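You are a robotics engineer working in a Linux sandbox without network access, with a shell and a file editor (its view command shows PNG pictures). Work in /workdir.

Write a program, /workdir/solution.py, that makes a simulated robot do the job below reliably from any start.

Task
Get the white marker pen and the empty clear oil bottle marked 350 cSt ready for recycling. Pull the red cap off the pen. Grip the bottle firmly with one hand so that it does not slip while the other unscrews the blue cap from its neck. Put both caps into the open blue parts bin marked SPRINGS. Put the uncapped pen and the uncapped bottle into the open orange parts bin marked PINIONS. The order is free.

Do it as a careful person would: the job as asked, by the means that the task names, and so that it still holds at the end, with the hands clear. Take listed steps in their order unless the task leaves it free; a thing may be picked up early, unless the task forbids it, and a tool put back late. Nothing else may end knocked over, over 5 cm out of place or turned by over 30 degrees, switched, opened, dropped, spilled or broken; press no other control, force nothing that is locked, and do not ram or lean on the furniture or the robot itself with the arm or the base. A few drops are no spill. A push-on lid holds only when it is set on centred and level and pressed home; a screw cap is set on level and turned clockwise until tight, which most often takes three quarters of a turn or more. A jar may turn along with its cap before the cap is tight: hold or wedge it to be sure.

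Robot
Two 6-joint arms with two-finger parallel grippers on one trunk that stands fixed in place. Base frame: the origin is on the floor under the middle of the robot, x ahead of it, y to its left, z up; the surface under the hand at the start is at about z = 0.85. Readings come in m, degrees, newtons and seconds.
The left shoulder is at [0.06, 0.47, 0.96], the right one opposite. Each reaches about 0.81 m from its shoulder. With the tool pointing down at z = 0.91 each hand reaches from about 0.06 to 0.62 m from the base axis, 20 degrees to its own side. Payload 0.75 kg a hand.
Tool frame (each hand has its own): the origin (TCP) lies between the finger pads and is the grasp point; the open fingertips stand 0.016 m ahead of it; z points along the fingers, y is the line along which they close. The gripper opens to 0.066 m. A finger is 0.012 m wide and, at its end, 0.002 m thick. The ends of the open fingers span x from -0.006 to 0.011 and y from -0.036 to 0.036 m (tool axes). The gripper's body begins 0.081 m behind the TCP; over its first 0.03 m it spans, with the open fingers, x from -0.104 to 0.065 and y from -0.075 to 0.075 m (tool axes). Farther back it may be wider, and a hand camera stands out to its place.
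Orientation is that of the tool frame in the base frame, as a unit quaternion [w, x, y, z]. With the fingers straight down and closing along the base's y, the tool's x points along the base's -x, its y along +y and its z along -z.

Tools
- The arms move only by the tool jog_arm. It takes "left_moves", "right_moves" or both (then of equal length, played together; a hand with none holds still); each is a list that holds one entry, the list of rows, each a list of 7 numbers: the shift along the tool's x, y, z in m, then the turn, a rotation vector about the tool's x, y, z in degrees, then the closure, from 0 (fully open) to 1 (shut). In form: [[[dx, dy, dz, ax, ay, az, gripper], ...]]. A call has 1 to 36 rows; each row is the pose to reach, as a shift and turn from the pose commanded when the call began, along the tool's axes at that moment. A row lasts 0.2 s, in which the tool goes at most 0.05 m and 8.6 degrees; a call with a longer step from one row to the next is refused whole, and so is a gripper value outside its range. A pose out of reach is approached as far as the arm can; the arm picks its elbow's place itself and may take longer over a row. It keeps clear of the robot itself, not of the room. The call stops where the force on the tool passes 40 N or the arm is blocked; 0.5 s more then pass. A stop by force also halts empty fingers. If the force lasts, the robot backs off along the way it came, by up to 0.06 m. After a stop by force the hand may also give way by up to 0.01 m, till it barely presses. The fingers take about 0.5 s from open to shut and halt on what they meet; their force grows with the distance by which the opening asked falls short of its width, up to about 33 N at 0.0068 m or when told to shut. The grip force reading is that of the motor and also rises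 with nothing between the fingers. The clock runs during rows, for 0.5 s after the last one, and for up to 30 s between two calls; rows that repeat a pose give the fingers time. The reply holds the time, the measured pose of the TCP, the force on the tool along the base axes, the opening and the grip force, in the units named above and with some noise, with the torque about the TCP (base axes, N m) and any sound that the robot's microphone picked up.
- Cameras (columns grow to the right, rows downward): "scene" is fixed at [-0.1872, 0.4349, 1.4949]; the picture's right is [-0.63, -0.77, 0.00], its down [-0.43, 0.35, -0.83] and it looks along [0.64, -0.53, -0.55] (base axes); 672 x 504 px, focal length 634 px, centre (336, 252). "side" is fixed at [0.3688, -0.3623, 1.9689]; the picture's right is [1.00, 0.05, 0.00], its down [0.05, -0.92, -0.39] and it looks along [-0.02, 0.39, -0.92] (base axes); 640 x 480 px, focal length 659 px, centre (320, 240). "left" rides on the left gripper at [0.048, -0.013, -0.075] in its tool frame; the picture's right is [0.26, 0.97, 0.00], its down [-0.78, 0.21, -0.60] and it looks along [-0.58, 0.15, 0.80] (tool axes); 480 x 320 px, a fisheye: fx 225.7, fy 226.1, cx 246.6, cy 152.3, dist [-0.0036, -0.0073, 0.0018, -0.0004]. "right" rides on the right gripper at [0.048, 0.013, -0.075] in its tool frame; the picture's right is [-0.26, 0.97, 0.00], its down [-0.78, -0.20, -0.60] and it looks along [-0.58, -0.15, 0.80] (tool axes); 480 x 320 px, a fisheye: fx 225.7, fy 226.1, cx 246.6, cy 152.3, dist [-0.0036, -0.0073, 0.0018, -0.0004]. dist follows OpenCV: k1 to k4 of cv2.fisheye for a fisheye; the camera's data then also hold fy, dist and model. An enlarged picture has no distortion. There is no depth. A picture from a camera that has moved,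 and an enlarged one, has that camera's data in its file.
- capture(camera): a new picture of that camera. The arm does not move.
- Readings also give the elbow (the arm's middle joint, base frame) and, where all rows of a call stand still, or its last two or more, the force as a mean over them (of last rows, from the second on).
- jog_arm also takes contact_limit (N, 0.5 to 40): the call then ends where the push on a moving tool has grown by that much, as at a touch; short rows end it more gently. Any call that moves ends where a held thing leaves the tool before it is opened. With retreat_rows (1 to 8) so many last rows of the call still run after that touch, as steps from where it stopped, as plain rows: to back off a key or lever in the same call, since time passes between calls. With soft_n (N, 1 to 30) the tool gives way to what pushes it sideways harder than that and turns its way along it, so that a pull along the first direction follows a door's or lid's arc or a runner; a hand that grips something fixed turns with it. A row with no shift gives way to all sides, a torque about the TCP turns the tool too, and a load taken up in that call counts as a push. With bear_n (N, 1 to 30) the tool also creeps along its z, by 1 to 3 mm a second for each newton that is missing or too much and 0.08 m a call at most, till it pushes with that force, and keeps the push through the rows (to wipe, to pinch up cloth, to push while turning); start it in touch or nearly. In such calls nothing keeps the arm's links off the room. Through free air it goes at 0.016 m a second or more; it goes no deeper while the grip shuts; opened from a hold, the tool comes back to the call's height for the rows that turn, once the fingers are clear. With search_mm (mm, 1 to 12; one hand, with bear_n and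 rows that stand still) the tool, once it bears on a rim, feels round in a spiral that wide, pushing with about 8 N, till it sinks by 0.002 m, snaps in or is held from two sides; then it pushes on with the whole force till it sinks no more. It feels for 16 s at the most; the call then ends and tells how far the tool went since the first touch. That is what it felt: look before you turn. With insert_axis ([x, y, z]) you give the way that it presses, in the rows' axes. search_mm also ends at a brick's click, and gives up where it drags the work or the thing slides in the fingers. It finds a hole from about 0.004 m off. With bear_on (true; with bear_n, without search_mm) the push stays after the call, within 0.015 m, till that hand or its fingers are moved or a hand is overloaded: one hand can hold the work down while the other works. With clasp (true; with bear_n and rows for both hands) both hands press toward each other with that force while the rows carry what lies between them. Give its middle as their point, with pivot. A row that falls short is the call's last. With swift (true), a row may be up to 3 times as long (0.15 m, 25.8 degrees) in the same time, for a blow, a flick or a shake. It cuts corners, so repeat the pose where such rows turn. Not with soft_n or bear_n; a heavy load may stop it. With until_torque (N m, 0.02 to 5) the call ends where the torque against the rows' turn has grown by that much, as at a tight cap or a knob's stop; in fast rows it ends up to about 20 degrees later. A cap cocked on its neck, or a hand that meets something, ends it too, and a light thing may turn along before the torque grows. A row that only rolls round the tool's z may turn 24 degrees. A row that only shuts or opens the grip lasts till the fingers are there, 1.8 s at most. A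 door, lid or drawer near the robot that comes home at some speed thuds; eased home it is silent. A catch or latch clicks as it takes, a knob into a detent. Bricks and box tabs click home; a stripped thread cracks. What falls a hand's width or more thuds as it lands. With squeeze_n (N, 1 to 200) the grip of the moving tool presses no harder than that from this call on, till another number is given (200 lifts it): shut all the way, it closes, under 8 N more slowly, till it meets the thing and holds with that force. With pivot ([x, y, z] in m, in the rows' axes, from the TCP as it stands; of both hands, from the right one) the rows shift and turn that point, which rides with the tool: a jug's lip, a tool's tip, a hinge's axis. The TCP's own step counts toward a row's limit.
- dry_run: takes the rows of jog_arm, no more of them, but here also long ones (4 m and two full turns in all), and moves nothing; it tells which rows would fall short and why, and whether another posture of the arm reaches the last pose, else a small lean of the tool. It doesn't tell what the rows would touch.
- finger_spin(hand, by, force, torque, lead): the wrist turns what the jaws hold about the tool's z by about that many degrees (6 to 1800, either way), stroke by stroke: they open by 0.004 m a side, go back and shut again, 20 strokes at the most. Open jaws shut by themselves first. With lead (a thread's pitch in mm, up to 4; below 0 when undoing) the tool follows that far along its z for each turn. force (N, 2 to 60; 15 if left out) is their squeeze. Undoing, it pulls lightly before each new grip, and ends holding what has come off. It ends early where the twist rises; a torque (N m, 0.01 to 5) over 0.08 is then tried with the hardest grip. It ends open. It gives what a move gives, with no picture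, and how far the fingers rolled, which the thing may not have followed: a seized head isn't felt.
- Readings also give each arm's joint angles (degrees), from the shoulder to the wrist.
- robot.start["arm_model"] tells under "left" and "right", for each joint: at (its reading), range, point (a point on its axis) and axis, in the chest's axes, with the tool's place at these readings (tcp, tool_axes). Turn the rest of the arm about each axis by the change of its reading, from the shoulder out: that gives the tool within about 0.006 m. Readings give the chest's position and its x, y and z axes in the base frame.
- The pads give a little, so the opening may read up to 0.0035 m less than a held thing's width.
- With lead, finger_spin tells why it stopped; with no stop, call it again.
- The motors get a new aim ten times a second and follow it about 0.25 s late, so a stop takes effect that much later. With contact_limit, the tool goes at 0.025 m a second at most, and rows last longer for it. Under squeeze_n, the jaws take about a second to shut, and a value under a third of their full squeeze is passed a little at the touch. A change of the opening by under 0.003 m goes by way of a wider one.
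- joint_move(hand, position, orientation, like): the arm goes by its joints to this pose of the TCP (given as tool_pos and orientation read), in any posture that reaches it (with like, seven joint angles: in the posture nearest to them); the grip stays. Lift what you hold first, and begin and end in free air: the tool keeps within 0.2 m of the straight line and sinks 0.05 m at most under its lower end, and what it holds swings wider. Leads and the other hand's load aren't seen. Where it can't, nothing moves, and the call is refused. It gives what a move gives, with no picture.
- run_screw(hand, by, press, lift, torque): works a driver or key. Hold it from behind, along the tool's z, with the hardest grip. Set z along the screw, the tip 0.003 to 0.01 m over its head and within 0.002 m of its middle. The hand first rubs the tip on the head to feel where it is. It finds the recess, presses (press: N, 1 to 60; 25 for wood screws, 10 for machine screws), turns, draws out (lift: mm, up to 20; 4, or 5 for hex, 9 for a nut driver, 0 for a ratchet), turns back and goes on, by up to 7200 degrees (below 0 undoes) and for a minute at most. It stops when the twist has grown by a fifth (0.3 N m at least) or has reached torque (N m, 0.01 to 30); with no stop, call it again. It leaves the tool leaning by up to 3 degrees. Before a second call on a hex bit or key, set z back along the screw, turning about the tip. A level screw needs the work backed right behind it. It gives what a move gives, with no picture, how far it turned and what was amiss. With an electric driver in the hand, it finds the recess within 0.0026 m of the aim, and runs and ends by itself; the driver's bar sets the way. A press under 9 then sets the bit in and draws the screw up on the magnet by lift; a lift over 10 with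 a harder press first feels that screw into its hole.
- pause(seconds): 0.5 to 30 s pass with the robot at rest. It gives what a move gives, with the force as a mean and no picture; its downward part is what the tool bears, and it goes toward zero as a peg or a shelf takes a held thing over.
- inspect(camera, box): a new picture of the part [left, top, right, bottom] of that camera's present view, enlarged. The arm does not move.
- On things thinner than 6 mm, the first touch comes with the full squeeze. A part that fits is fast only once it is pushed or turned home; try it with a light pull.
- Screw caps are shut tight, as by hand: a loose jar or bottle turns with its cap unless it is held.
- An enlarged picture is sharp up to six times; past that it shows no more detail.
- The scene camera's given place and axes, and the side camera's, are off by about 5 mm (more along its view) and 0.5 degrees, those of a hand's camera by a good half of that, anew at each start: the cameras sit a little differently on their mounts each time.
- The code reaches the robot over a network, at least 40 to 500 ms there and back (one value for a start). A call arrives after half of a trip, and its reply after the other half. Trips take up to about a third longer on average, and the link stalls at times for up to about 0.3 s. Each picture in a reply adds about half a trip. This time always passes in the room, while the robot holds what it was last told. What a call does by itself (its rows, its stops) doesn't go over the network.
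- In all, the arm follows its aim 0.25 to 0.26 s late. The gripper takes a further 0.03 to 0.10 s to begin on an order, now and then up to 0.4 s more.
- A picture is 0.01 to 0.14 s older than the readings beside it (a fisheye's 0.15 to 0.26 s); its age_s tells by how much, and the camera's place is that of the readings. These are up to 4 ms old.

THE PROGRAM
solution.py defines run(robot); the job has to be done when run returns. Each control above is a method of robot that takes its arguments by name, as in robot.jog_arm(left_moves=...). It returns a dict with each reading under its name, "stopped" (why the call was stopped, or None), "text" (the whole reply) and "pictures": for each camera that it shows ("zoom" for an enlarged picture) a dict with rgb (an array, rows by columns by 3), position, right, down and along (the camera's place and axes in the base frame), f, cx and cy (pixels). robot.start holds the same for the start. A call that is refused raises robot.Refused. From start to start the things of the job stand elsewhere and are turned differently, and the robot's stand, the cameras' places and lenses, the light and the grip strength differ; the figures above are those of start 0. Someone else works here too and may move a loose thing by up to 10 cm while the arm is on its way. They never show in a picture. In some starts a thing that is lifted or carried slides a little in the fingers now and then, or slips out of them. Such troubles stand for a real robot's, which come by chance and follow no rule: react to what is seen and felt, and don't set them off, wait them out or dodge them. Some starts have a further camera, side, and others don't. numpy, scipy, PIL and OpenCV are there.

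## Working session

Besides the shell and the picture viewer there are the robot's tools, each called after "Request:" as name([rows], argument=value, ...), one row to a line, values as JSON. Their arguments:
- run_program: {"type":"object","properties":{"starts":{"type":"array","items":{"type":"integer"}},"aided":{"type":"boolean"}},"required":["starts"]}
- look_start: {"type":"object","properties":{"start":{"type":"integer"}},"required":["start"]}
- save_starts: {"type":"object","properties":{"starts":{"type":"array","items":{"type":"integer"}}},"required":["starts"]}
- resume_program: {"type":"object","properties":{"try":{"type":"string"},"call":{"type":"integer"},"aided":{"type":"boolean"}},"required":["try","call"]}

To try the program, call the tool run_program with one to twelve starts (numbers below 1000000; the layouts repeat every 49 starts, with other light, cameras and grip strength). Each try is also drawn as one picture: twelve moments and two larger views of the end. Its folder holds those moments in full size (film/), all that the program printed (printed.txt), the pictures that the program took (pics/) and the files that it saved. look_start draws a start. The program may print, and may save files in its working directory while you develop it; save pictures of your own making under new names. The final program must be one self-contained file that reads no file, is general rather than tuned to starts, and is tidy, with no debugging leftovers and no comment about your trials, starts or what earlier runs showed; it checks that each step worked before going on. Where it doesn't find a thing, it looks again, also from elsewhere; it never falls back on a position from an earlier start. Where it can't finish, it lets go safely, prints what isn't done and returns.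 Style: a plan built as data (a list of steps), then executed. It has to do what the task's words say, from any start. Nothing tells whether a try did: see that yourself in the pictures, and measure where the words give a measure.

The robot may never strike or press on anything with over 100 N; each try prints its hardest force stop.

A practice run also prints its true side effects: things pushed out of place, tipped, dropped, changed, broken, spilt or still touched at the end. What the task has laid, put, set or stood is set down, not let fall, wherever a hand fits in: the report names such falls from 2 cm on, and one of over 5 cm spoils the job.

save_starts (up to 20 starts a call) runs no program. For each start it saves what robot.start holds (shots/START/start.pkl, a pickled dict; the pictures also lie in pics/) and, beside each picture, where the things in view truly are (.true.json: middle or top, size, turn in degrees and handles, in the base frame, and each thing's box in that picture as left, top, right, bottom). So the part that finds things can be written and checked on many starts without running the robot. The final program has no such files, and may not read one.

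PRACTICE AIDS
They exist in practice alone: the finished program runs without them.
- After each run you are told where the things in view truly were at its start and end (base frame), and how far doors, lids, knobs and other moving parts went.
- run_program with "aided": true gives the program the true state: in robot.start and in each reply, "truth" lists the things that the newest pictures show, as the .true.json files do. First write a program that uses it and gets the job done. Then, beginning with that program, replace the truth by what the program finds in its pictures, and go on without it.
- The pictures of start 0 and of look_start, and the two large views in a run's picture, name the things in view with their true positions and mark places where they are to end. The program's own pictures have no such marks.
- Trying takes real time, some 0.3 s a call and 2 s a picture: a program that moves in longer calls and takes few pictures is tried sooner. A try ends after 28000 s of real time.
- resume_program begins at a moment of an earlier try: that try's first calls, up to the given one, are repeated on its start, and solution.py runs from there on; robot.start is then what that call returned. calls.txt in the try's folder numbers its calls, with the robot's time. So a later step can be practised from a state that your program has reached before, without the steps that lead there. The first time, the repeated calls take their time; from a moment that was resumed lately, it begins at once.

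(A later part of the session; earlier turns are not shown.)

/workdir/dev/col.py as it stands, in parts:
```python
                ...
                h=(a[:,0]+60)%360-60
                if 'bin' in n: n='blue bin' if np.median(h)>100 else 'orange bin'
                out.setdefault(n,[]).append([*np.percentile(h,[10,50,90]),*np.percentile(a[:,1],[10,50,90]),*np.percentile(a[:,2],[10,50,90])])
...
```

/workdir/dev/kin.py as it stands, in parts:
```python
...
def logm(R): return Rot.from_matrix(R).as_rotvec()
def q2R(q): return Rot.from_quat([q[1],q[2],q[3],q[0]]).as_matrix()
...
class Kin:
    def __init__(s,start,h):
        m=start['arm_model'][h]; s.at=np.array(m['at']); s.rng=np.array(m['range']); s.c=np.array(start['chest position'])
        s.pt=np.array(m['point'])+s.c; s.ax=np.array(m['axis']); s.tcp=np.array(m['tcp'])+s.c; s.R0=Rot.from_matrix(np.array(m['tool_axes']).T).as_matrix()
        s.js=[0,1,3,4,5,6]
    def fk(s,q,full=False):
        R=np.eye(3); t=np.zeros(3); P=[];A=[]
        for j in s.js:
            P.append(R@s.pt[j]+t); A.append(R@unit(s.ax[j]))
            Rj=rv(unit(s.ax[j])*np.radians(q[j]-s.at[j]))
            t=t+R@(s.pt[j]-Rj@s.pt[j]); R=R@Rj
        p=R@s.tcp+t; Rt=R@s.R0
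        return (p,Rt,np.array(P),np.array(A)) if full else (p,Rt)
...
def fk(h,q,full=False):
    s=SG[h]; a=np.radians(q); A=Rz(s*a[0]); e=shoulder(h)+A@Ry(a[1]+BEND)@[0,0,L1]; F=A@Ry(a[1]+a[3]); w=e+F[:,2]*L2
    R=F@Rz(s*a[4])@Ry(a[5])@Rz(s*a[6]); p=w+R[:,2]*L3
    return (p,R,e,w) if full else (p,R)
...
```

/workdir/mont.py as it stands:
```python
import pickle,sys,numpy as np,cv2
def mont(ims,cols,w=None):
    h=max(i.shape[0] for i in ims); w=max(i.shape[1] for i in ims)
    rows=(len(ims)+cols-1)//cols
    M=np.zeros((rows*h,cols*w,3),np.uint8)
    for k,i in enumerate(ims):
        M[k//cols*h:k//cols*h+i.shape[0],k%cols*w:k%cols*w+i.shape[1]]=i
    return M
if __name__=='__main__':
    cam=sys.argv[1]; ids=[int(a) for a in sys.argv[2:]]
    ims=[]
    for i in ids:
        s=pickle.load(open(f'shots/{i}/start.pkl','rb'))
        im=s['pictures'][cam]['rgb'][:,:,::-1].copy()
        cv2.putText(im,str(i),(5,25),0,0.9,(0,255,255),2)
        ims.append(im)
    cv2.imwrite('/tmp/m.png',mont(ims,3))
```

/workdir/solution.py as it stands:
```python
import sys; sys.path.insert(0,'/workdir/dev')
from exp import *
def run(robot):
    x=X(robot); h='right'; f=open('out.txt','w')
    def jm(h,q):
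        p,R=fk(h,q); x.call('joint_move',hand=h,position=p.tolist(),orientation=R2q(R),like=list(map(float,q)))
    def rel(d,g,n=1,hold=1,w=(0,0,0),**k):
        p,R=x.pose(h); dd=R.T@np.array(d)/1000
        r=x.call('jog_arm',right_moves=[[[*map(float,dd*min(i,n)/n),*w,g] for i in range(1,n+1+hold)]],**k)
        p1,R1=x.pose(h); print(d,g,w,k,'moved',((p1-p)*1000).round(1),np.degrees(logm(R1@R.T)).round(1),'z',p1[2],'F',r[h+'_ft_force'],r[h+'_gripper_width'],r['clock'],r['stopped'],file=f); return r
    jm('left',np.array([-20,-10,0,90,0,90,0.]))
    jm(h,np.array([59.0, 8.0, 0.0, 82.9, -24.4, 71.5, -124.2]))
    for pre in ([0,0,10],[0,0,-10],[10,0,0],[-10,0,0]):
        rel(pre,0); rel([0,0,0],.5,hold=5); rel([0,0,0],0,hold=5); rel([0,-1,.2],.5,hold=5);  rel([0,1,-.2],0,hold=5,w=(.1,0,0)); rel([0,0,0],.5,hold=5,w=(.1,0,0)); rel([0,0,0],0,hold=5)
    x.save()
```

```bash
cd /workdir; cat > dev/fric.py <<'E'
import pickle,sys; sys.path.insert(0,'dev')
from kin import *
np.set_printoptions(precision=2,suppress=True,linewidth=170)
JS=[0,1,3,4,5,6]
def jac(h,q):
    p,R=fk(h,q); J=[]
    for j in JS:
        p1,R1=fk(h,q+np.eye(7)[j]*1e-3); J.append(np.r_[p1-p,logm(R1@R.T)]/np.radians(1e-3))
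    return np.array(J).T
def state(h,r):
    q=np.array(r[h+'_joint angles']); p=np.array(r[h+'_tool_pos']); R=q2R(r[h+'_orientation']); J=jac(h,q)
    return p,R,J,-J.T@np.r_[r[h+'_ft_force'],r[h+'_ft_torque']]
if __name__=='__main__':
  for run in sys.argv[1:]:
    log=[l for l in pickle.load(open(run+'/log.pkl','rb')) if 'clock' in l[2]]; A=[];B=[];T=[]
    for k in range(1,len(log)):
        n,a,r=log[k]
        if n!='jog_arm' or r['stopped'] or 'right_moves' not in a: continue
        p0,R0,J,t0=state('right',log[k-1][2]); p1,R1,J1,t1=state('right',r); row=np.array(a['right_moves'][0][-1])
        dc=np.linalg.solve(J,np.r_[R0@row[:3],R0@np.radians(row[3:6])]); dm=np.linalg.solve(J,np.r_[p1-p0,logm(R1@R0.T)])
        A.append(dc-dm);B.append(t1-t0);T.append(t1)
        if np.linalg.norm(row[:3])>.004 or '006' in run: print('cmd',np.degrees(dc),'meas',np.degrees(dm),'tau',t1)
    A,B=np.array(A),np.array(B); kp=(B*B).sum(0)/(A*B).sum(0); print(run,'kp',kp,'resid deg',np.degrees((A-B/kp).std(0)),'max tau',np.abs(T).max(0))
E
python3 dev/fric.py runs/007_start9 runs/008_start2 runs/006_start2
```

```text
cmd [ 0.   -0.46 -0.38 -0.31  0.65  0.62] meas [-0.07 -0.    0.06  0.1   0.37  0.06] tau [ 0.28 -2.12 -0.39  0.2   0.97 -0.04]
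cmd [-0.    0.46  0.38  0.31 -0.65 -0.61] meas [ 0.03 -0.05  0.03  0.01 -0.45 -0.19] tau [ 0.9   0.36  2.66 -0.41  1.37 -0.01]
cmd [-0.    0.9   0.78  0.63 -1.3  -1.23] meas [ 0.02  0.01  0.95  0.41 -1.28 -1.21] tau [ 0.96  1.42  3.2  -0.56  1.23  0.03]
cmd [ 0.   -2.79 -2.25 -1.94  3.91  3.73] meas [-0.03 -1.75 -2.32 -1.95  3.92  3.68] tau [ 0.04 -4.53 -3.09  0.97  0.35 -0.03]
cmd [ 0.   -2.46 -2.66 -1.7   4.02  3.59] meas [-0.13 -1.77 -2.23 -1.63  3.96  3.41] tau [-0.31 -4.19 -3.    0.84  0.22  0.  ]
runs/007_start9 kp [ 3141.79   353.62   758.47  -440.14 -2139.97   -71.23] resid deg [0.07 0.26 0.17 0.14 0.2  0.19] max tau [2.19 4.53 4.84 0.97 2.93 0.1 ]
cmd [-0.   -0.11 -1.77  0.25  1.71 -0.81] meas [ 0.01 -0.08 -0.64 -0.1   0.78 -0.88] tau [-0.16 -3.82 -2.62 -0.69  0.09 -0.03]
cmd [ 0.    0.05  1.85 -0.23 -1.73  0.81] meas [ 0.01 -0.02  1.31 -0.03 -1.65  0.52] tau [-1.48  1.32  5.01  0.4   2.98  0.03]
cmd [-1.2   1.01 -1.39  0.37 -0.15 -1.32] meas [-0.96  0.   -0.73  0.03  0.09 -1.14] tau [ 0.12 -1.98 -4.51 -0.75 -2.43 -0.02]
cmd [ 1.18 -1.06  1.44 -0.39  0.12  1.31] meas [ 0.99 -0.02  0.98 -0.26 -0.03  1.13] tau [-0.68  0.28  4.41  0.45  3.37 -0.02]
runs/008_start2 kp [-4961.06 -2366.4   1612.74  -450.09  1841.6    274.01] resid deg [0.08 0.29 0.29 0.18 0.26 0.14] max tau [1.54 3.82 5.05 0.75 3.37 0.09]
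cmd [-0.04 -2.27  0.18 -0.64 -0.25 -0.16] meas [ 0.04 -2.21  0.51 -1.05 -0.55 -0.  ] tau [-1.03 -0.74  3.28  0.02  2.75 -0.11]
cmd [-0.08 -0.05 -0.35  0.42  0.31 -0.16] meas [-0.04 -0.03 -0.07  0.21  0.44 -0.2 ] tau [-0.35 -3.36 -2.11 -0.51  0.29  0.02]
cmd [-0.09  0.01 -0.35  0.14 -0.03 -0.04] meas [-0.18  0.2  -0.03  0.53 -0.18 -0.09] tau [-0.23  0.51 -0.73 -0.21 -1.04  0.05]
cmd [ 0.09 -0.19 -0.32 -0.39  0.14  0.05] meas [ 0.04  0.02 -0.26 -0.18  0.12  0.  ] tau [ 0.68 -1.54 -4.1  -0.63 -2.32  0.02]
cmd [-0.21 -2.11  0.24  0.79 -0.49 -0.76] meas [-0.12 -2.15  0.38  0.97 -0.58 -0.95] tau [-0.19 -0.7   3.16 -0.39  1.62  0.08]
cmd [-0.09  0.04 -0.15 -0.18  0.09  0.2 ] meas [-0.13 -0.07  0.09  0.06 -0.1   0.08] tau [ 0.42 -1.21  2.44 -0.11  1.6   0.13]
cmd [ 0.21  0.02 -1.1  -0.52  0.52 -0.35] meas [ 0.28  0.29 -1.66 -0.79  0.98 -0.53] tau [ 2.   -1.86 -5.49 -0.41 -3.12 -0.07]
cmd [-0.07 -0.28  0.57  0.27 -0.47  0.19] meas [ 0.01  0.02 -0.04  0.    0.03 -0.  ] tau [ 0.48  0.   -2.55 -0.35 -1.92 -0.03]
cmd [-0.08 -0.3   0.61  0.27 -0.49  0.2 ] meas [-0.01 -0.04  0.2   0.36 -0.32  0.03] tau [-0.53  1.86  3.03  0.54  1.16  0.06]
cmd [-0.07 -0.26  0.41 -0.09 -0.17  0.17] meas [ 0.01 -0.    1.09  0.03 -0.78  0.29] tau [-0.97  1.21  3.38  0.34  1.75  0.05]
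cmd [-0.08 -0.27 -0.65 -0.12  0.61 -0.12] meas [ 0.04  0.01  0.   -0.17  0.24  0.26] tau [-0.32 -1.19 -0.27 -0.26  0.51 -0.05]
cmd [-0.12 -0.28 -0.65  0.05  0.37 -0.37] meas [-0.08 -0.05 -0.95  0.01  0.62 -0.55] tau [-0.76 -0.45  1.5  -0.14  1.1  -0.04]
cmd [-0.03 -0.23  0.29  0.03 -0.26  0.18] meas [-0.06 -0.07  0.07 -0.02 -0.18 -0.02] tau [-0.76 -0.85  1.42  0.07  1.25  0.03]
runs/006_start2 kp [3689.48 3177.79  637.09 3429.01 -951.89   26.97] resid deg [0.06 0.14 0.33 0.23 0.3  0.12] max tau [2.   3.36 5.49 0.63 3.12 0.13]
```

```bash
mkdir -p /workdir/src; cd /workdir; cat > src/a_geometry.py <<'E'
"""Uncap a marker pen and an oil bottle and sort the four parts into two bins.

The pictures feed one estimate that holds the places of the things together
with the errors of the arms' joints and of the cameras.  Grasps, two-handed
poses, set-downs and the ways between them are chosen against that estimate.
Units are metres and radians, in the base frame unless said otherwise.
"""
import itertools
from collections import namedtuple

import cv2
import numpy as np
from scipy.spatial import ConvexHull
from scipy.spatial.transform import Rotation

TABLE = 0.85
HANDS = ("left", "right")
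X, Y, Z = np.eye(3)
DEG = np.pi / 180


# ---------------------------------------------------------------- geometry

def norm(v):
    return np.linalg.norm(v, axis=-1)


def unit(v):
    return v / (norm(v)[..., None] + 1e-12)


def turn(vector):
    """Rotation matrix of a rotation vector."""
    return cv2.Rodrigues(np.asarray(vector, float))[0]


def turn_of(matrix):
    return Rotation.from_matrix(matrix).as_rotvec()


def heading(angle):
    return np.array([np.cos(angle), np.sin(angle), 0.0])


def axes(z, x=None):
    """Axes with the given z, and with x as near as can be to the given one."""
    z = unit(np.asarray(z, float))
    if x is None:
        x = np.eye(3)[np.argmin(abs(z))]
    x = unit(x - z * (x @ z))
    return np.column_stack([x, np.cross(z, x), z])


class Pose:
    """A place and axes.  pose(points) maps points, a @ b chains two poses."""

    def __init__(self, p=(0, 0, 0), R=np.eye(3)):
        self.p, self.R = np.array(p, float), np.array(R, float)

    def __call__(self, points):
        return np.asarray(points) @ self.R.T + self.p

    def __matmul__(self, other):
        return Pose(self(other.p), self.R @ other.R)

    def inverse(self):
        return Pose(-self.p @ self.R, self.R.T)

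    def local(self, points):
        return (np.asarray(points) - self.p) @ self.R

    def shifted(self, by):
        return Pose(self.p + by, self.R)

    def toward(self, other, share):
        return Pose(self.p + share * (other.p - self.p),
                    self.R @ turn(share * turn_of(self.R.T @ other.R)))

    def apart(self, other):
        """Distance and angle to another pose."""
        return norm(other.p - self.p), norm(turn_of(self.R.T @ other.R))

    def twists(self):
        """Motions (velocity at the origin, spin) along and about the own axes."""
        spin = np.vstack([np.cross(self.p, self.R.T).T, self.R])
        return np.hstack([np.vstack([self.R, np.zeros((3, 3))]), spin])


class Solid:
    """The convex hull of some points."""

    def __init__(self, points):
        self.points = np.asarray(points, float)
        self.planes = np.unique(ConvexHull(self.points).equations.round(6), axis=0)

    def distance(self, points):
        """A lower bound of each point's distance, below 0 inside."""
        return (points @ self.planes[:, :3].T + self.planes[:, 3]).max(axis=-1)

    def hides(self, eye, points, margin):
        """Which points lie behind the solid, grown by margin, as seen from eye."""
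        rate = (points - eye) @ self.planes[:, :3].T
        rate[abs(rate) < 1e-9] = 1e-9
        cut = (margin - self.planes[:, :3] @ eye - self.planes[:, 3]) / rate
        enter = np.where(rate < 0, cut, 0).max(axis=1).clip(0)
        leave = np.where(rate > 0, cut, np.inf).min(axis=1)
        return enter < np.minimum(leave, 1 - 0.002 / norm(points - eye))


def box(xs, ys, zs):
    return np.array(list(itertools.product(xs, ys, zs)), float)


def rings(*profile, count=12):
    """Points of a body of revolution about z, from (radius, z) pairs."""
    a = np.arange(count) * 2 * np.pi / count
    return np.vstack([np.column_stack([r * np.cos(a), r * np.sin(a), np.full(count, z)])
                      for r, z in profile])


def rounded_box(half_x, half_y, radius, zs):
    a = np.linspace(0, np.pi / 2, 5)
    corner = np.column_stack([half_x - radius * (1 - np.cos(a)), half_y - radius * (1 - np.sin(a))])
    return np.array([[sx * x, sy * y, z] for x, y in corner
                     for sx in (-1, 1) for sy in (-1, 1) for z in zs])


def filled(points, spacing):
    """The points, and more along the edges of their convex hull."""
    edges = {tuple(sorted(pair)) for face in ConvexHull(points).simplices
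             for pair in itertools.combinations(face, 2)}
    lines = [np.linspace(points[i], points[j], int(norm(points[i] - points[j]) / spacing) + 2)
             for i, j in edges]
    lines = np.vstack(lines)
    return lines[np.unique((lines / spacing).round(), axis=0, return_index=True)[1]]


# ------------------------------------------------------------------- robot

JOINTS = [0, 1, 3, 4, 5, 6]
OPEN = 0.066
TIP = 0.016


class Arm:
    """Kinematics of one arm: waist, shoulder, elbow and a three-joint wrist."""

    def __init__(self, model, chest):
        points = np.array(model["point"]) + chest
        self.shoulder = points[1]
        self.upper, self.fore = norm(points[3] - points[1]), norm(points[5] - points[3])
        self.hand = norm(np.array(model["tcp"]) + chest - points[5])
        self.sign = np.sign(model["axis"][0][2])
        self.low, self.high = np.array(model["range"])[JOINTS].T * DEG
        between = np.arccos(unit(points[3] - points[1]) @ unit(points[5] - points[3]))
        self.bend = model["at"][3] * DEG - between

    def chain(self, q):
        """The tool's pose, and a point on and the axis of each joint."""
        waist = turn(Z * self.sign * q[0])
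        elbow = self.shoulder + waist @ turn(Y * (q[1] + self.bend))[:, 2] * self.upper
        fore = waist @ turn(Y * (q[1] + q[2])) @ turn(Z * self.sign * q[3])
        wrist = elbow + fore[:, 2] * self.fore
        R = fore @ turn(Y * q[4]) @ turn(Z * self.sign * q[5])
        points = np.array([self.shoulder, self.shoulder, elbow, wrist, wrist, wrist])
        spins = np.array([self.sign * Z, waist[:, 1], waist[:, 1],
                          self.sign * fore[:, 2], fore[:, 1], self.sign * R[:, 2]])
        return Pose(wrist + R[:, 2] * self.hand, R), points, spins

    def pose(self, q):
        return self.chain(q)[0]

    def angles(self, pose):
        """Joint angles for a pose (elbow up, wrist bent forward), limits aside."""
        d = pose.p - self.hand * pose.R[:, 2] - self.shoulder
        cosine = (d @ d - self.upper ** 2 - self.fore ** 2) / (2 * self.upper * self.fore)
        fold = np.arccos(np.clip(cosine, -1, 1))
        swing = np.arctan2(d[1], d[0])
        lean = np.arctan2(norm(d[:2]), d[2]) - np.arctan2(
            self.fore * np.sin(fold), self.upper + self.fore * np.cos(fold))
        W = (turn(Z * swing) @ turn(Y * (lean + fold))).T @ pose.R
        return np.array([self.sign * swing, lean - self.bend, fold + self.bend,
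                         self.sign * np.arctan2(W[1, 2], W[0, 2]),
                         np.arccos(np.clip(W[2, 2], -1, 1)),
                         self.sign * np.arctan2(W[2, 1], -W[2, 0])])

    def slack(self, q):
        """How far the posture is from joint limits, full stretch and a straight wrist."""
        return min((q - self.low).min() - 7 * DEG, (self.high - q).min() - 7 * DEG,
                   q[2] - self.bend - 22 * DEG, 150 * DEG - q[2], q[4] - 18 * DEG,
                   150 * DEG - abs(q[3]))


def finger_section(side, behind, inner, outer, xs):
    return box(xs, [side * inner, side * outer], [TIP - behind])


def finger_solids(side):
    """The wedge and the base of a finger, with the jaws shut."""
    end = finger_section(side, 0.0, 0.0, 0.002, (-0.003, 0.008))
    waist = finger_section(side, 0.043, 0.0033, 0.021, (-0.0175, 0.018))
    knuckle = finger_section(side, 0.066, 0.005, 0.027, (-0.027, 0.026))
    root = finger_section(side, 0.088, 0.0065, 0.027, (-0.02, 0.02))
    return Solid(np.vstack([end, waist])), Solid(np.vstack([waist, knuckle, root]))


FINGERS = {side: finger_solids(side) for side in (-1, 1)}
HOUSING = [(-0.103, -0.093), (-0.115, -0.117), (-0.072, -0.138), (-0.06, -0.112)]
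PALM = [Solid(points) for points in (
    box((-0.02, 0.02), (-0.076, 0.076), (-0.072, -0.098)),
    np.vstack([box((-0.034, 0.034), (-0.03, 0.03), (-0.093, -0.099)),
               box((-0.02, 0.02), (-0.076, 0.076), (-0.093, -0.099))]),
    np.array([[x, y, z] for x, z in HOUSING for y in (-0.025, 0.025)]),
    box((-0.07, -0.03), (-0.018, 0.018), (-0.11, -0.135)),
    box((-0.038, 0.02), (-0.02, 0.02), (-0.084, -0.134)),
    rings((0.03, -0.126), (0.042, -0.135), (0.042, -0.16), (0.036, -0.225), count=8))]
LENS = {hand: Solid(np.array([[x, side * y, z] for y in (0.002, 0.026) for x, z in (
    (0.02, -0.083), (0.02, -0.09), (0.054, -0.091), (0.066, -0.081), (0.057, -0.068))]))
    for hand, side in zip(HANDS, (-1, 1))}
LINK = Solid(rings((0.034, -0.02), (0.034, 0.33), count=8))


def hand_solids(hand, pose, opening):
    """(solid, pose) pairs of a hand: the two wedges first, the hand's camera last."""
    jaws = {side: pose @ Pose(Y * side * opening / 2) for side in FINGERS}
    return ([(FINGERS[side][k], jaws[side]) for k in (0, 1) for side in FINGERS]
            + [(solid, pose) for solid in PALM + [LENS[hand]]])


def link_solids(arm, q):
    shoulder, _, elbow, wrist = arm.chain(q)[1][:4]
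    return [(LINK, Pose(a, axes(b - a))) for a, b in ((shoulder, elbow), (elbow, wrist))]


# ------------------------------------------------------------------ things

# A coloured piece of a thing.  A band is a label's stripe, seen on its near side only.
Patch = namedtuple("Patch", "colour points band", defaults=[False])

BIN_HALF = np.array([0.0475, 0.075, 0.025])
BIN_WALL = 0.003
PEN_RADIUS = 0.0085
BOTTLE_RADIUS = 0.0183

BIN_SHELL = rounded_box(*BIN_HALF[:2], 0.0045, (-BIN_HALF[2], BIN_HALF[2]))
BIN_WALLS = [box((s * BIN_HALF[0], s * (BIN_HALF[0] - BIN_WALL)), (-BIN_HALF[1], BIN_HALF[1]),
                 (-BIN_HALF[2], BIN_HALF[2])) for s in (-1, 1)]
BIN_WALLS += [box((-BIN_HALF[0], BIN_HALF[0]), (s * BIN_HALF[1], s * (BIN_HALF[1] - BIN_WALL)),
                  (-BIN_HALF[2], BIN_HALF[2])) for s in (-1, 1)]
BARREL = ((PEN_RADIUS, -0.059), (PEN_RADIUS, 0.031))
NIB = ((0.007, 0.031), (0.002, 0.059))
RED_CAP = ((PEN_RADIUS, -0.022), (PEN_RADIUS, 0.0205), (0.007, 0.022))
FLASK = ((BOTTLE_RADIUS, -0.055), (BOTTLE_RADIUS, 0.028), (0.011, 0.037))
NECK = ((0.011, 0.037), (0.01, 0.055))
STRIPE = ((BOTTLE_RADIUS, 0.005), (BOTTLE_RADIUS, 0.016))
COLLAR = ((0.0115, 0.037), (0.0115, 0.04))
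BLUE_CAP = ((0.013, -0.008), (0.013, 0.007), (0.012, 0.008))


class Thing:
    """A thing of the job.  Its pose is in the frame of the hand that holds it, if any.

    The z axis of a round thing runs along it, toward its cap or closed end.
    """

    def __init__(self, name, shapes, patches, cap=None, seat=0.0):
        self.name, self.cap, self.seat = name, cap, seat
        self.own_solids, self.own_patches = [Solid(s) for s in shapes], patches
        self.pose, self.holder = None, None

    def solids(self):
        seated = [(s, Pose(Z * self.seat)) for s in self.cap.own_solids] if self.cap else []
        return [(s, Pose()) for s in self.own_solids] + seated

    def points(self):
        return np.vstack([place(solid.points) for solid, place in self.solids()])

    def patches(self):
        """What shows in colour; a seated cap merges with a collar of its own colour."""
        if not self.cap:
            return self.own_patches
        top = self.cap.own_patches[0]
        collars = [p.points for p in self.own_patches if p.colour == top.colour == "blue" and not p.band]
        return ([Patch(top.colour, np.vstack([top.points + Z * self.seat] + collars))]
                + [p for p in self.own_patches if p.band])


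def make_things():
    def smooth(profile):
        return rings(*profile, count=32)

    red = Thing("red cap", [rings(*RED_CAP)], [Patch("red", smooth(RED_CAP))])
    blue = Thing("blue cap", [rings(*BLUE_CAP)], [Patch("blue", smooth(BLUE_CAP))])
    return {thing.name: thing for thing in (
        Thing("blue bin", BIN_WALLS, [Patch("blue", BIN_SHELL)]),
        Thing("orange bin", BIN_WALLS, [Patch("orange", BIN_SHELL)]),
        Thing("pen", [rings(*BARREL), rings(*NIB)], [], red, 0.053),
        Thing("bottle", [rings(*FLASK), rings(*NECK)],
              [Patch("blue", smooth(STRIPE), True), Patch("blue", smooth(COLLAR))], blue, 0.05),
        red, blue)}

E
cat > src/b_vision.py <<'E'

# ---------------------------------------------------------------- pictures

HUES = {"red": (-18, 8.5), "orange": (8.5, 30), "blue": (197, 232)}


def sample(image, pixels):
    flat = pixels.reshape(len(pixels), -1, 2).astype(np.float32)
    values = cv2.remap(image, flat, None, cv2.INTER_LINEAR, borderMode=cv2.BORDER_REPLICATE)
    return values.reshape(pixels.shape[:-1] + image.shape[2:])


def picture_pose(picture):
    R = np.column_stack([picture["right"], picture["down"], picture["along"]])
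    return Pose(picture["position"], Rotation.from_matrix(R).as_matrix())


class View:
    """One picture with its lens and colour maps; eye is the camera's estimated pose."""

    def __init__(self, camera, picture):
        self.camera = camera
        self.given = self.eye = picture_pose(picture)
        self.f = np.array([picture["f"], picture.get("fy", picture["f"])])
        self.centre = np.array([picture["cx"], picture["cy"]]) - 0.5
        self.dist = picture["dist"] if picture.get("model") == "fisheye" else None
        self.rgb = np.asarray(picture["rgb"], np.float32)
        self.size = np.array(self.rgb.shape[1::-1])
        r, g, b = self.rgb.transpose(2, 0, 1)
        self.grey = (r + g + b) / 3
        self.chroma = np.dstack([r - g, b - (r + g) / 2])
        hue = (cv2.cvtColor(self.rgb / 255, cv2.COLOR_RGB2HSV)[..., 0] + 60) % 360 - 60
        vivid = np.ptp(self.rgb, axis=2) / (self.rgb.max(axis=2) + 40)
        self.masks = {colour: ((hue > low) & (hue <= high)
                               & (vivid > (0.17 if colour == "blue" else 0.27))).astype(np.float32)
                      for colour, (low, high) in HUES.items()}

    def bent(self, angle):
        return 1 + sum(k * angle ** (2 * i + 2) for i, k in enumerate(self.dist))

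    def project(self, points):
        d = self.eye.local(points)
        if self.dist is None:
            return self.centre + self.f * d[..., :2] / d[..., 2:].clip(1e-3)
        angle = np.arctan2(norm(d[..., :2]), d[..., 2])
        return self.centre + self.f * unit(d[..., :2]) * (angle * self.bent(angle))[..., None]

    def ray(self, pixel):
        m = (np.asarray(pixel) - self.centre) / self.f
        if self.dist is None:
            return self.eye.R @ unit(np.append(m, 1))
        angle = norm(m) / self.bent(norm(m) / self.bent(norm(m)))
        return self.eye.R @ np.append(unit(m) * np.sin(angle), np.cos(angle))

    def at_height(self, pixel, height):
        ray = self.ray(pixel)
        return self.eye.p + ray * (height - self.eye.p[2]) / min(ray[2], -1e-3)

    def scale(self, point):
        """Pixels per metre at a point."""
        return self.f[0] / norm(point - self.eye.p)

    def shows(self, points):
        pixels = self.project(points)
        return (((pixels > 2) & (pixels < self.size - 3)).all(axis=-1)
                & (unit(self.eye.local(points))[..., 2] > 0.5))

    def gradient(self, points, normals):
        """Pixels along each normal per metre that its point moves."""
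        base = self.project(points)
        return np.column_stack([((self.project(points + 1e-4 * e) - base) * normals).sum(axis=1)
                                for e in (X, Y, Z)]) / 1e-4

    def outline(self, points, band=False):
        """Points along the border of a patch, and the border's outward normals in the picture."""
        if band:
            starts, ends = self.band_border(points)
        else:
            d = (points - self.eye.p) @ axes(points.mean(axis=0) - self.eye.p)
            flat = (1000 * d[:, :2] / d[:, 2:].clip(1e-3)).astype(np.float32)
            starts = points[cv2.convexHull(flat, returnPoints=False).ravel()]
            ends = np.roll(starts, -1, axis=0)
        lengths = norm(self.project(ends) - self.project(starts)) + 1e-6
        total = np.cumsum(lengths)
        count = int(np.clip(total[-1] / 2, 24, 120))
        along = (np.arange(count) + 0.5) * total[-1] / count
        k = np.searchsorted(total, along)
        border = ends[k] + (starts[k] - ends[k]) * ((total[k] - along) / lengths[k])[:, None]
        pixels = self.project(border)
        tangents = unit(self.project(border + 1e-3 * (ends[k] - starts[k])) - pixels)
        normals = tangents[:, ::-1] * [1, -1]
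        return border, normals * np.sign(((pixels - pixels.mean(axis=0)) * normals).sum())

    def band_border(self, points):
        lower, upper = np.split(points, 2)
        facing = (unit(lower - lower.mean(axis=0)) * unit(self.eye.p - lower)).sum(axis=1)
        width = max(2, int((facing > 0.12).sum()) // 2)
        near = (np.argmax(facing) + np.arange(-width, width + 1)) % len(lower)
        loop = np.vstack([lower[near], upper[near[::-1]]])
        return loop, np.roll(loop, -1, axis=0)

    def edges(self, colour, pixels, normals, reach):
        """Where along each normal the colour ends, and whether it does so within reach."""
        steps = np.arange(-reach - 2.5, reach + 2.6, 0.5)
        track = pixels[:, None] + normals[:, None] * steps[:, None]
        if colour == "finger":
            tone = sample(self.grey, track)[..., None]
            inner, outer = tone[:, :-10, 0], tone[:, 10:, 0]
            fall = np.where((inner < 130) & (outer > 1.5 * inner + 35), (outer - inner) / 80, 0)
        else:
            tone, mask = sample(self.chroma, track), sample(self.masks[colour], track)
            fall = (mask[:, 1:-9] + mask[:, 3:-7] - mask[:, 7:-3] - mask[:, 9:-1]) / 2
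        middle = steps[5:-5]
        best = np.argmax(fall * (1 - 0.2 * (middle / reach) ** 2), axis=1)
        rows = np.arange(len(pixels))[:, None]
        slope = norm(tone[:, 2:] - tone[:, :-2])[rows, best[:, None] + np.arange(9)]
        slope = (slope - 0.4 * slope.max(axis=1, keepdims=True)).clip(0)
        offset = middle[best] + slope @ np.arange(-2, 2.1, 0.5) / (slope.sum(axis=1) + 1e-9)
        return offset, fall[rows[:, 0], best] > 0.55

    def match(self, colour, pixels, normals, radius):
        """The shift within radius at which a border best encloses the colour, and its score."""
        girth = max(1.2, 0.012 * norm(np.diff(pixels, axis=0)).sum())
        stride = max(1.0, radius / 12)
        grid = np.arange(-int(radius / stride), int(radius / stride) + 1) * stride
        shifts = np.array([s for s in itertools.product(grid, grid) if np.hypot(*s) <= radius])
        girth = max(girth, 0.7 * stride)
        inside = sample(self.masks[colour], shifts[:, None] + pixels - girth * normals)
        outside = sample(self.masks[colour], shifts[:, None] + pixels + 1.3 * girth * normals)
        score = inside.mean(axis=1) - 0.7 * outside.mean(axis=1)
        best = np.argmax(score - 0.05 * norm(shifts) / max(radius, 1))
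        return shifts[best], score[best]

    def blobs(self, colour):
        """Centre and area of each region of a colour."""
        _, _, stats, centres = cv2.connectedComponentsWithStats(self.masks[colour].astype(np.uint8))
        return [(c, s[4]) for c, s in zip(centres[1:], stats[1:]) if s[4] >= 8]

E
cat > src/c_world.py <<'E'

# ---------------------------------------------------------------- estimate

JOINT_ERROR = np.array([1.2, 0.5, 0.5, 1.8, 3.0, 2.2]) * DEG
JOINT_DRIFT = np.array([0.15, 0.12, 0.12, 0.3, 0.3, 0.3]) * DEG


def spread(shift, angle):
    """Variances of a pose from its deviations in metres and degrees."""
    return np.diag(np.concatenate([np.ones(3) * shift, np.ones(3) * angle * DEG]) ** 2)


class World:
    """A Kalman filter over joint errors, camera mounts and the poses of the things."""

    def __init__(self, start):
        chest = np.array(start["chest position"])
        self.arms = {h: Arm(start["arm_model"][h], chest) for h in HANDS}
        self.things = make_things()
        self.cameras = [c for c in start["pictures"] if c not in HANDS]
        self.mounts = {}
        for h in HANDS:
            model = start["arm_model"][h]
            tool = Pose(np.array(model["tcp"]) + chest, axes(*np.array(model["tool_axes"])[[2, 0]]))
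            self.mounts[h] = tool.inverse() @ picture_pose(start["pictures"][h])
        priors = {h + " joints": np.diag(JOINT_ERROR ** 2) for h in HANDS}
        priors.update({h: spread(0.0025, 0.3) for h in HANDS})
        priors.update({c: spread(np.array([0.005, 0.005, 0.012]), 0.5) for c in self.cameras})
        self.errors = {name: np.zeros(6) for name in priors}
        priors.update({name: spread(0.1, 10) for name in self.things})
        self.slots = {name: slice(6 * k, 6 * k + 6) for k, name in enumerate(priors)}
        self.P = np.zeros((6 * len(priors), 6 * len(priors)))
        for name, prior in priors.items():
            self.P[self.slots[name], self.slots[name]] = prior
        self.q, self.opening = {}, {}
        self.front, self.back = 0.0, 1.0
        self.read(start)

    def read(self, reply):
        for h in HANDS:
            if h + "_tool_pos" in reply:
                w, x, y, z = reply[h + "_orientation"]
                self.set_tool(h, Pose(reply[h + "_tool_pos"], Rotation.from_quat([x, y, z, w]).as_matrix()))
                self.opening[h] = reply[h + "_gripper_width"]

    def set_tool(self, hand, pose):
        q = self.arms[hand].angles(pose)
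        moved = min(1.0, abs(q - self.q.get(hand, q)).max() / (30 * DEG))
        self.loosen(hand + " joints", np.diag(JOINT_DRIFT ** 2) * moved)
        self.q[hand] = q

    def loosen(self, name, variance):
        self.P[self.slots[name], self.slots[name]] += variance

    def joints(self, hand):
        return self.q[hand] + self.errors[hand + " joints"]

    def tool(self, hand):
        return self.arms[hand].pose(self.joints(hand))

    def where(self, thing):
        return self.tool(thing.holder) @ thing.pose if thing.holder else thing.pose

    def known(self):
        return [thing for thing in self.things.values() if thing.pose is not None]

    def held(self, hand):
        return next((thing for thing in self.known() if thing.holder == hand), None)

    def put(self, thing, pose, variance, holder=None):
        """Start a thing's estimate anew; pose and variance are in the holder's axes."""
        slot = self.slots[thing.name]
        self.P[slot, :] = self.P[:, slot] = 0
        self.P[slot, slot] = variance
        thing.pose, thing.holder = pose, holder

    def save(self):
        return ({name: e.copy() for name, e in self.errors.items()}, self.P.copy(),
                [(thing, thing.pose, thing.holder) for thing in self.things.values()])

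    def restore(self, saved, step=None):
        """Go back to a saved state, changed by step."""
        errors, P, things = saved
        step = np.zeros(len(P)) if step is None else step
        self.errors = {name: e + step[self.slots[name]] for name, e in errors.items()}
        self.P = P.copy()
        for thing, pose, holder in things:
            d = step[self.slots[thing.name]]
            thing.pose = pose and Pose(pose.p + d[:3], turn(d[3:]) @ pose.R)
            thing.holder = holder

    def view(self, camera, picture):
        view = View(camera, picture)
        if camera in HANDS:
            self.set_tool(camera, view.given @ self.mounts[camera].inverse())
        self.aim(view)
        return view

    def aim(self, view):
        camera, error = view.camera, self.errors[view.camera]
        base = self.tool(camera) @ self.mounts[camera] if camera in HANDS else view.given
        view.eye = base @ Pose(error[:3], turn(error[3:]))

    def sway(self, hand=None, name=None, pose=None):
        """How each unknown moves something that a hand carries, or that has a slot of its own."""
        twists = np.zeros((6, len(self.P)))
        if hand:
            _, points, spins = self.arms[hand].chain(self.joints(hand))
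            twists[:, self.slots[hand + " joints"]] = np.hstack([np.cross(points, spins), spins]).T
        if name:
            twists[:, self.slots[name]] = pose.twists()
        return twists

    def jacobian(self, view, thing, points, normals):
        """Pixels along the normals per unit of each unknown; thing None means the own fingers."""
        hand = view.camera if view.camera in HANDS else None
        if thing is None:
            twists = self.sway(hand)
        else:
            R = self.tool(thing.holder).R if thing.holder else np.eye(3)
            twists = self.sway(thing.holder, thing.name, Pose(self.where(thing).p, R))
        g = view.gradient(points, normals)
        return np.hstack([g, np.cross(points, g)]) @ (twists - self.sway(hand, view.camera, view.eye))

    def screens(self, view, but=None):
        """(solid, pose, margin) of all that may hide something from a camera."""
        found = []
        for h in HANDS:
            solids = hand_solids(h, self.tool(h), self.opening[h])
            if h == view.camera:
                found += [(s, pose, 0.001) for s, pose in solids[:-1]]
            else:
                found += [(s, pose, 0.003) for s, pose in solids + link_solids(self.arms[h], self.joints(h))]
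        for thing in self.known():
            if thing is not but:
                pose = self.where(thing)
                found += [(s, pose @ place, 0.001) for s, place in thing.solids()]
        return found

    @staticmethod
    def in_sight(view, points, screens):
        seen = view.shows(points)
        for solid, pose, margin in screens:
            seen &= ~solid.hides(pose.local(view.eye.p), pose.local(points), margin)
        return seen

    def borders(self, view, thing, pose, screens):
        """Colour, border points, normals and share in sight of each patch of a thing."""
        for patch in thing.patches():
            points = pose(patch.points)
            if not view.shows(points).any():
                continue
            points, normals = view.outline(points, patch.band)
            seen = self.in_sight(view, points, screens)
            if seen.mean() > 0.25:
                yield patch.colour, points[seen], normals[seen], seen.mean()

    def finger_borders(self, view):
        hand = view.camera
        tool = self.tool(hand)
        for solid, pose in hand_solids(hand, tool, self.opening[hand])[:2]:
            points, normals = view.outline(pose(solid.points))
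            near_tip = tool.local(points)[:, 2] > TIP - 0.022
            yield "finger", points[near_tip], normals[near_tip], 1.0

    def search(self, view, thing, screens):
        """Shift of a thing's image from where it is expected, the match's score, share in sight."""
        pose = self.where(thing)
        borders = list(self.borders(view, thing, pose, screens))
        if not borders:
            return None, 0.0, 0.0
        colour = borders[0][0]
        points, normals = (np.vstack([b[k] for b in borders if b[0] == colour]) for k in (1, 2))
        H = self.jacobian(view, thing, np.tile(points.mean(axis=0), (2, 1)), np.eye(2))
        radius = 3 + 3.3 * np.sqrt(np.linalg.eigvalsh(H @ self.P @ H.T)[-1])
        shift, score = view.match(colour, view.project(points), normals, min(radius, 120))
        return shift, score, max(b[3] for b in borders)

    def observe(self, view, things=None):
        """Fit the estimate to a picture.  Gives the things seen, and those plainly not there."""
        self.aim(view)
        starts, missing = {}, set()
        for thing in self.known() if things is None else things:
            shift, score, share = self.search(view, thing, self.screens(view, thing))
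            if score > 0.35:
                starts[thing] = shift
            elif share > 0.6:
                missing.add(thing)
        saved = self.save()
        while True:
            support, surprise = self.fit(view, starts, saved)
            worst = min(support, key=support.get, default=None)
            if worst and support[worst] > 0.5 and max(surprise.values()) > 30:
                worst = max(surprise, key=surprise.get)
            elif not worst or support[worst] > 0.5:
                return set(starts), missing
            del starts[worst]
            missing.add(worst)

    def fit(self, view, starts, saved):
        """Iterated update from the edges of the things in starts.

        Gives for each the share of its border that lies on an edge, and how
        much its own measurements strained the estimate.
        """
        self.restore(saved)
        self.aim(view)
        prior, step = np.linalg.inv(saved[1]), np.zeros(len(self.P))
        own_fingers = view.camera in HANDS and not self.held(view.camera) and self.opening[view.camera] > 0.02
        support, blocks = {}, {}
        for k, reach in enumerate((6, 5, 4, 3, 2, 2)):
            for thing in list(starts) + [None] * own_fingers:
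                borders = (self.borders(view, thing, self.where(thing), self.screens(view, thing))
                           if thing else self.finger_borders(view))
                A, b, hits = np.zeros_like(prior), np.zeros(len(step)), []
                for colour, points, normals, share in borders:
                    shift = starts[thing] if thing and k == 0 else np.zeros(2)
                    scale = view.scale(points.mean(axis=0))
                    span = reach * max(1.0, scale / 1500)
                    offset, found = view.edges(colour, view.project(points) + shift, normals, span)
                    noise = 0.4 + 0.0002 * scale
                    hits.append(found & (abs(offset) < 3 * noise))
                    weight = found / (1 + (offset / max(1.5 * noise, 0.4 * span)) ** 2)
                    weight *= min(1.0, 14 * share / len(points)) / noise ** 2
                    H = self.jacobian(view, thing, points, normals)
                    target = offset + normals @ shift + H @ step
                    # All edges of a patch may lie a little inward or outward together.
                    W = np.diag(weight) - np.outer(weight, weight) / (weight.sum() + 1 / (0.6 * noise) ** 2)
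                    A += H.T @ W @ H
                    b += H.T @ W @ target
                blocks[thing] = A, b
                if thing:
                    support[thing] = np.concatenate(hits).mean() if hits else 0.0
            information = prior + sum(A for A, _ in blocks.values())
            pull = sum((b for _, b in blocks.values()), np.zeros(len(step)))
            step = np.linalg.solve(information, pull)
            self.restore(saved, step)
            self.aim(view)
        self.P = np.linalg.inv(information)
        self.P = (self.P + self.P.T) / 2
        surprise = {}
        for thing in starts:
            A, b = blocks[thing]
            change = step - np.linalg.solve(information - A, pull - b)
            surprise[thing] = change @ (information - A) @ change
        return support, surprise

E
cat > build.py <<'E'
import glob,sys
src=''.join(open(f).read() for f in sorted(glob.glob('/workdir/src/*.py'))).rstrip()+'\n'
open('/workdir/dev/main.py','w').write(src)
if len(sys.argv)>1 and sys.argv[1]=='final': open('/workdir/solution.py','w').write(src)
E
cat > dev/tools.py <<'E'
import sys,pickle,json,glob,time
sys.path.insert(0,'/workdir/dev'); sys.path.insert(0,'/workdir')
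from main import *
from mont import mont
np.set_printoptions(precision=1,suppress=True,linewidth=170)
def shot(i):
    s=pickle.load(open(f'/workdir/shots/{i}/start.pkl','rb')); th={}
    for f in glob.glob(f'/workdir/shots/{i}/pics/*.true.json'):
        for t in json.load(open(f))['things']: th[(t['name'],tuple(t['centre']))]=t
    return s,truth_poses(list(th.values()))
def truth_poses(T):
    o={}; bins=sorted([t for t in T if t['name']=='parts bin'],key=lambda t:t['centre'][1]); g={t['name']:t for t in T}
    for n,t in zip(('blue bin','orange bin'),bins): o[n]=Pose(t['centre'],turn(Z*t['yaw']*DEG))
    if 'marker pen' in g and 'marker cap' in g:
        a=np.array(g['marker cap']['centre'])-g['marker pen']['centre']; a[2]=0
        o['pen']=Pose(np.array(g['marker pen']['centre'])+Z*.0005,axes(a))
    if 'damper oil bottle' in g: o['bottle']=Pose(g['damper oil bottle']['centre'])
    return o
def overlay(w,v,k=2,things=None):
    im=cv2.resize(v.rgb[:,:,::-1].astype(np.uint8),None,fx=k,fy=k,interpolation=cv2.INTER_CUBIC)
    B=[b for t in (things or w.known()) for b in w.borders(v,t,w.where(t),w.screens(v,t))]
    if v.camera in HANDS: B+=list(w.finger_borders(v))
    for c,p,n,s in B:
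        for a in v.project(p): cv2.circle(im,tuple(((a+.5)*k-.5).round().astype(int)),1 if k>1.4 else 0,(0,255,0),-1)
    return im
E
cat > dev/t1.py <<'E'
from tools import *
ims=[]
for i in range(0,49,4):
    s,T=shot(i); w=World(s); t0=time.time()
    for n,p in T.items(): w.put(w.things[n],p,spread(.0005,.3))
    o=''
    for c in ['scene','side','left','right']:
        v=w.view(c,s['pictures'][c]); seen,miss=w.observe(v); o+=f' {c}:'+','.join(t.name[:3] for t in seen)+'/'+','.join(t.name[:3] for t in miss)
        if i in (4,8) and c in HANDS: ims.append(overlay(w,v))
    print(i,o,'L',w.errors['left joints']/DEG,w.errors['left'][:3]*1000,round(time.time()-t0,1))
cv2.imwrite('/tmp/m.png',mont(ims,2))
E
python3 build.py; python3 dev/t1.py
```

```text
0  scene:bot,ora,blu,pen/ side:bot,ora,blu,pen/ left:bot,ora,blu/ right:/ L [-0.4 -0.2 -0.   0.9  0.8  0.4] [ 2.4  2.  -1.5] 0.5
4  scene:bot,pen,ora,blu/ side:pen,ora,blu/bot left:bot,pen,ora,blu/ right:bot,pen,ora,blu/ L [-0.3 -0.7 -0.6  1.5  1.6 -5.6] [-0.8 -0.6 -2.6] 0.5
8  scene:blu,bot,pen/ side:blu,bot,ora,pen/ left:blu,bot,ora/ right:blu,bot,ora,pen/ L [-0.6 -0.2 -0.   1.5  0.3  0.6] [-2.4  0.7  2.8] 0.5
12  scene:blu,bot,pen,ora/ side:blu,bot,pen,ora/ left:blu,bot,ora/ right:blu,pen/ L [-0.5  0.1 -0.1 -1.1  0.9  0. ] [-0.6  1.4  4. ] 0.5
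16  scene:bot,ora,pen,blu/ side:bot,ora,pen,blu/ left:bot,ora,blu/ right:ora,pen,blu/ L [-2.2 -0.2  0.   4.4  1.6 -1.2] [1.7 0.6 3.3] 0.5
20  scene:bot,pen,ora,blu/ side:bot,pen,ora,blu/ left:bot,ora,blu/ right:/ L [ 0.5  0.  -0.1 -0.8  0.5  3.1] [ 0.5 -0.7 -2. ] 0.5
24  scene:ora,pen,bot,blu/ side:ora,pen,blu/bot left:ora,bot,blu/ right:ora,pen,blu/ L [-1.5 -0.3 -0.3  3.3  1.9  3.6] [-0.6  1.2  1.1] 0.7
28  scene:ora,pen,bot,blu/ side:ora,pen,bot,blu/ left:ora,bot,blu/ right:ora,pen,blu/ L [-0.7 -0.4 -0.2  2.6  0.4 -2. ] [0.5 1.1 2.1] 0.5
32  scene:ora,pen,blu,bot/ side:ora,pen,blu,bot/ left:ora,bot,blu/ right:ora,pen,blu,bot/ L [ 1.4  0.4  0.  -2.6 -0.6 -0.1] [-0.5  1.1  1.8] 0.5
36  scene:bot,pen,ora,blu/ side:bot,pen,ora,blu/ left:bot,ora,blu/ right:pen,ora,blu/ L [ 1.1 -0.1 -0.2 -1.7 -0.9 -2.5] [0.4 0.1 0.5] 0.5
40  scene:pen,bot,blu,ora/ side:pen,bot,blu,ora/ left:bot,blu,ora/ right:pen,bot,blu,ora/ L [ 0.1  0.  -0.1  0.9  0.   1.1] [-2.8 -4.3  5.5] 0.5
44  scene:ora,bot,pen,blu/ side:ora,bot,pen,blu/ left:ora,pen,blu/ right:ora,pen,blu/ L [ 0.2  0.1  0.1 -1.7  0.   1.3] [2.8 0.5 4.2] 0.5
48  scene:ora,bot,pen,blu/ side:ora,bot,pen,blu/ left:ora,bot,blu/ right:ora,pen,blu/ L [-0.6  0.1  0.   0.6  0.7  3.7] [ 1.2 -0.4  0.6] 0.5
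```

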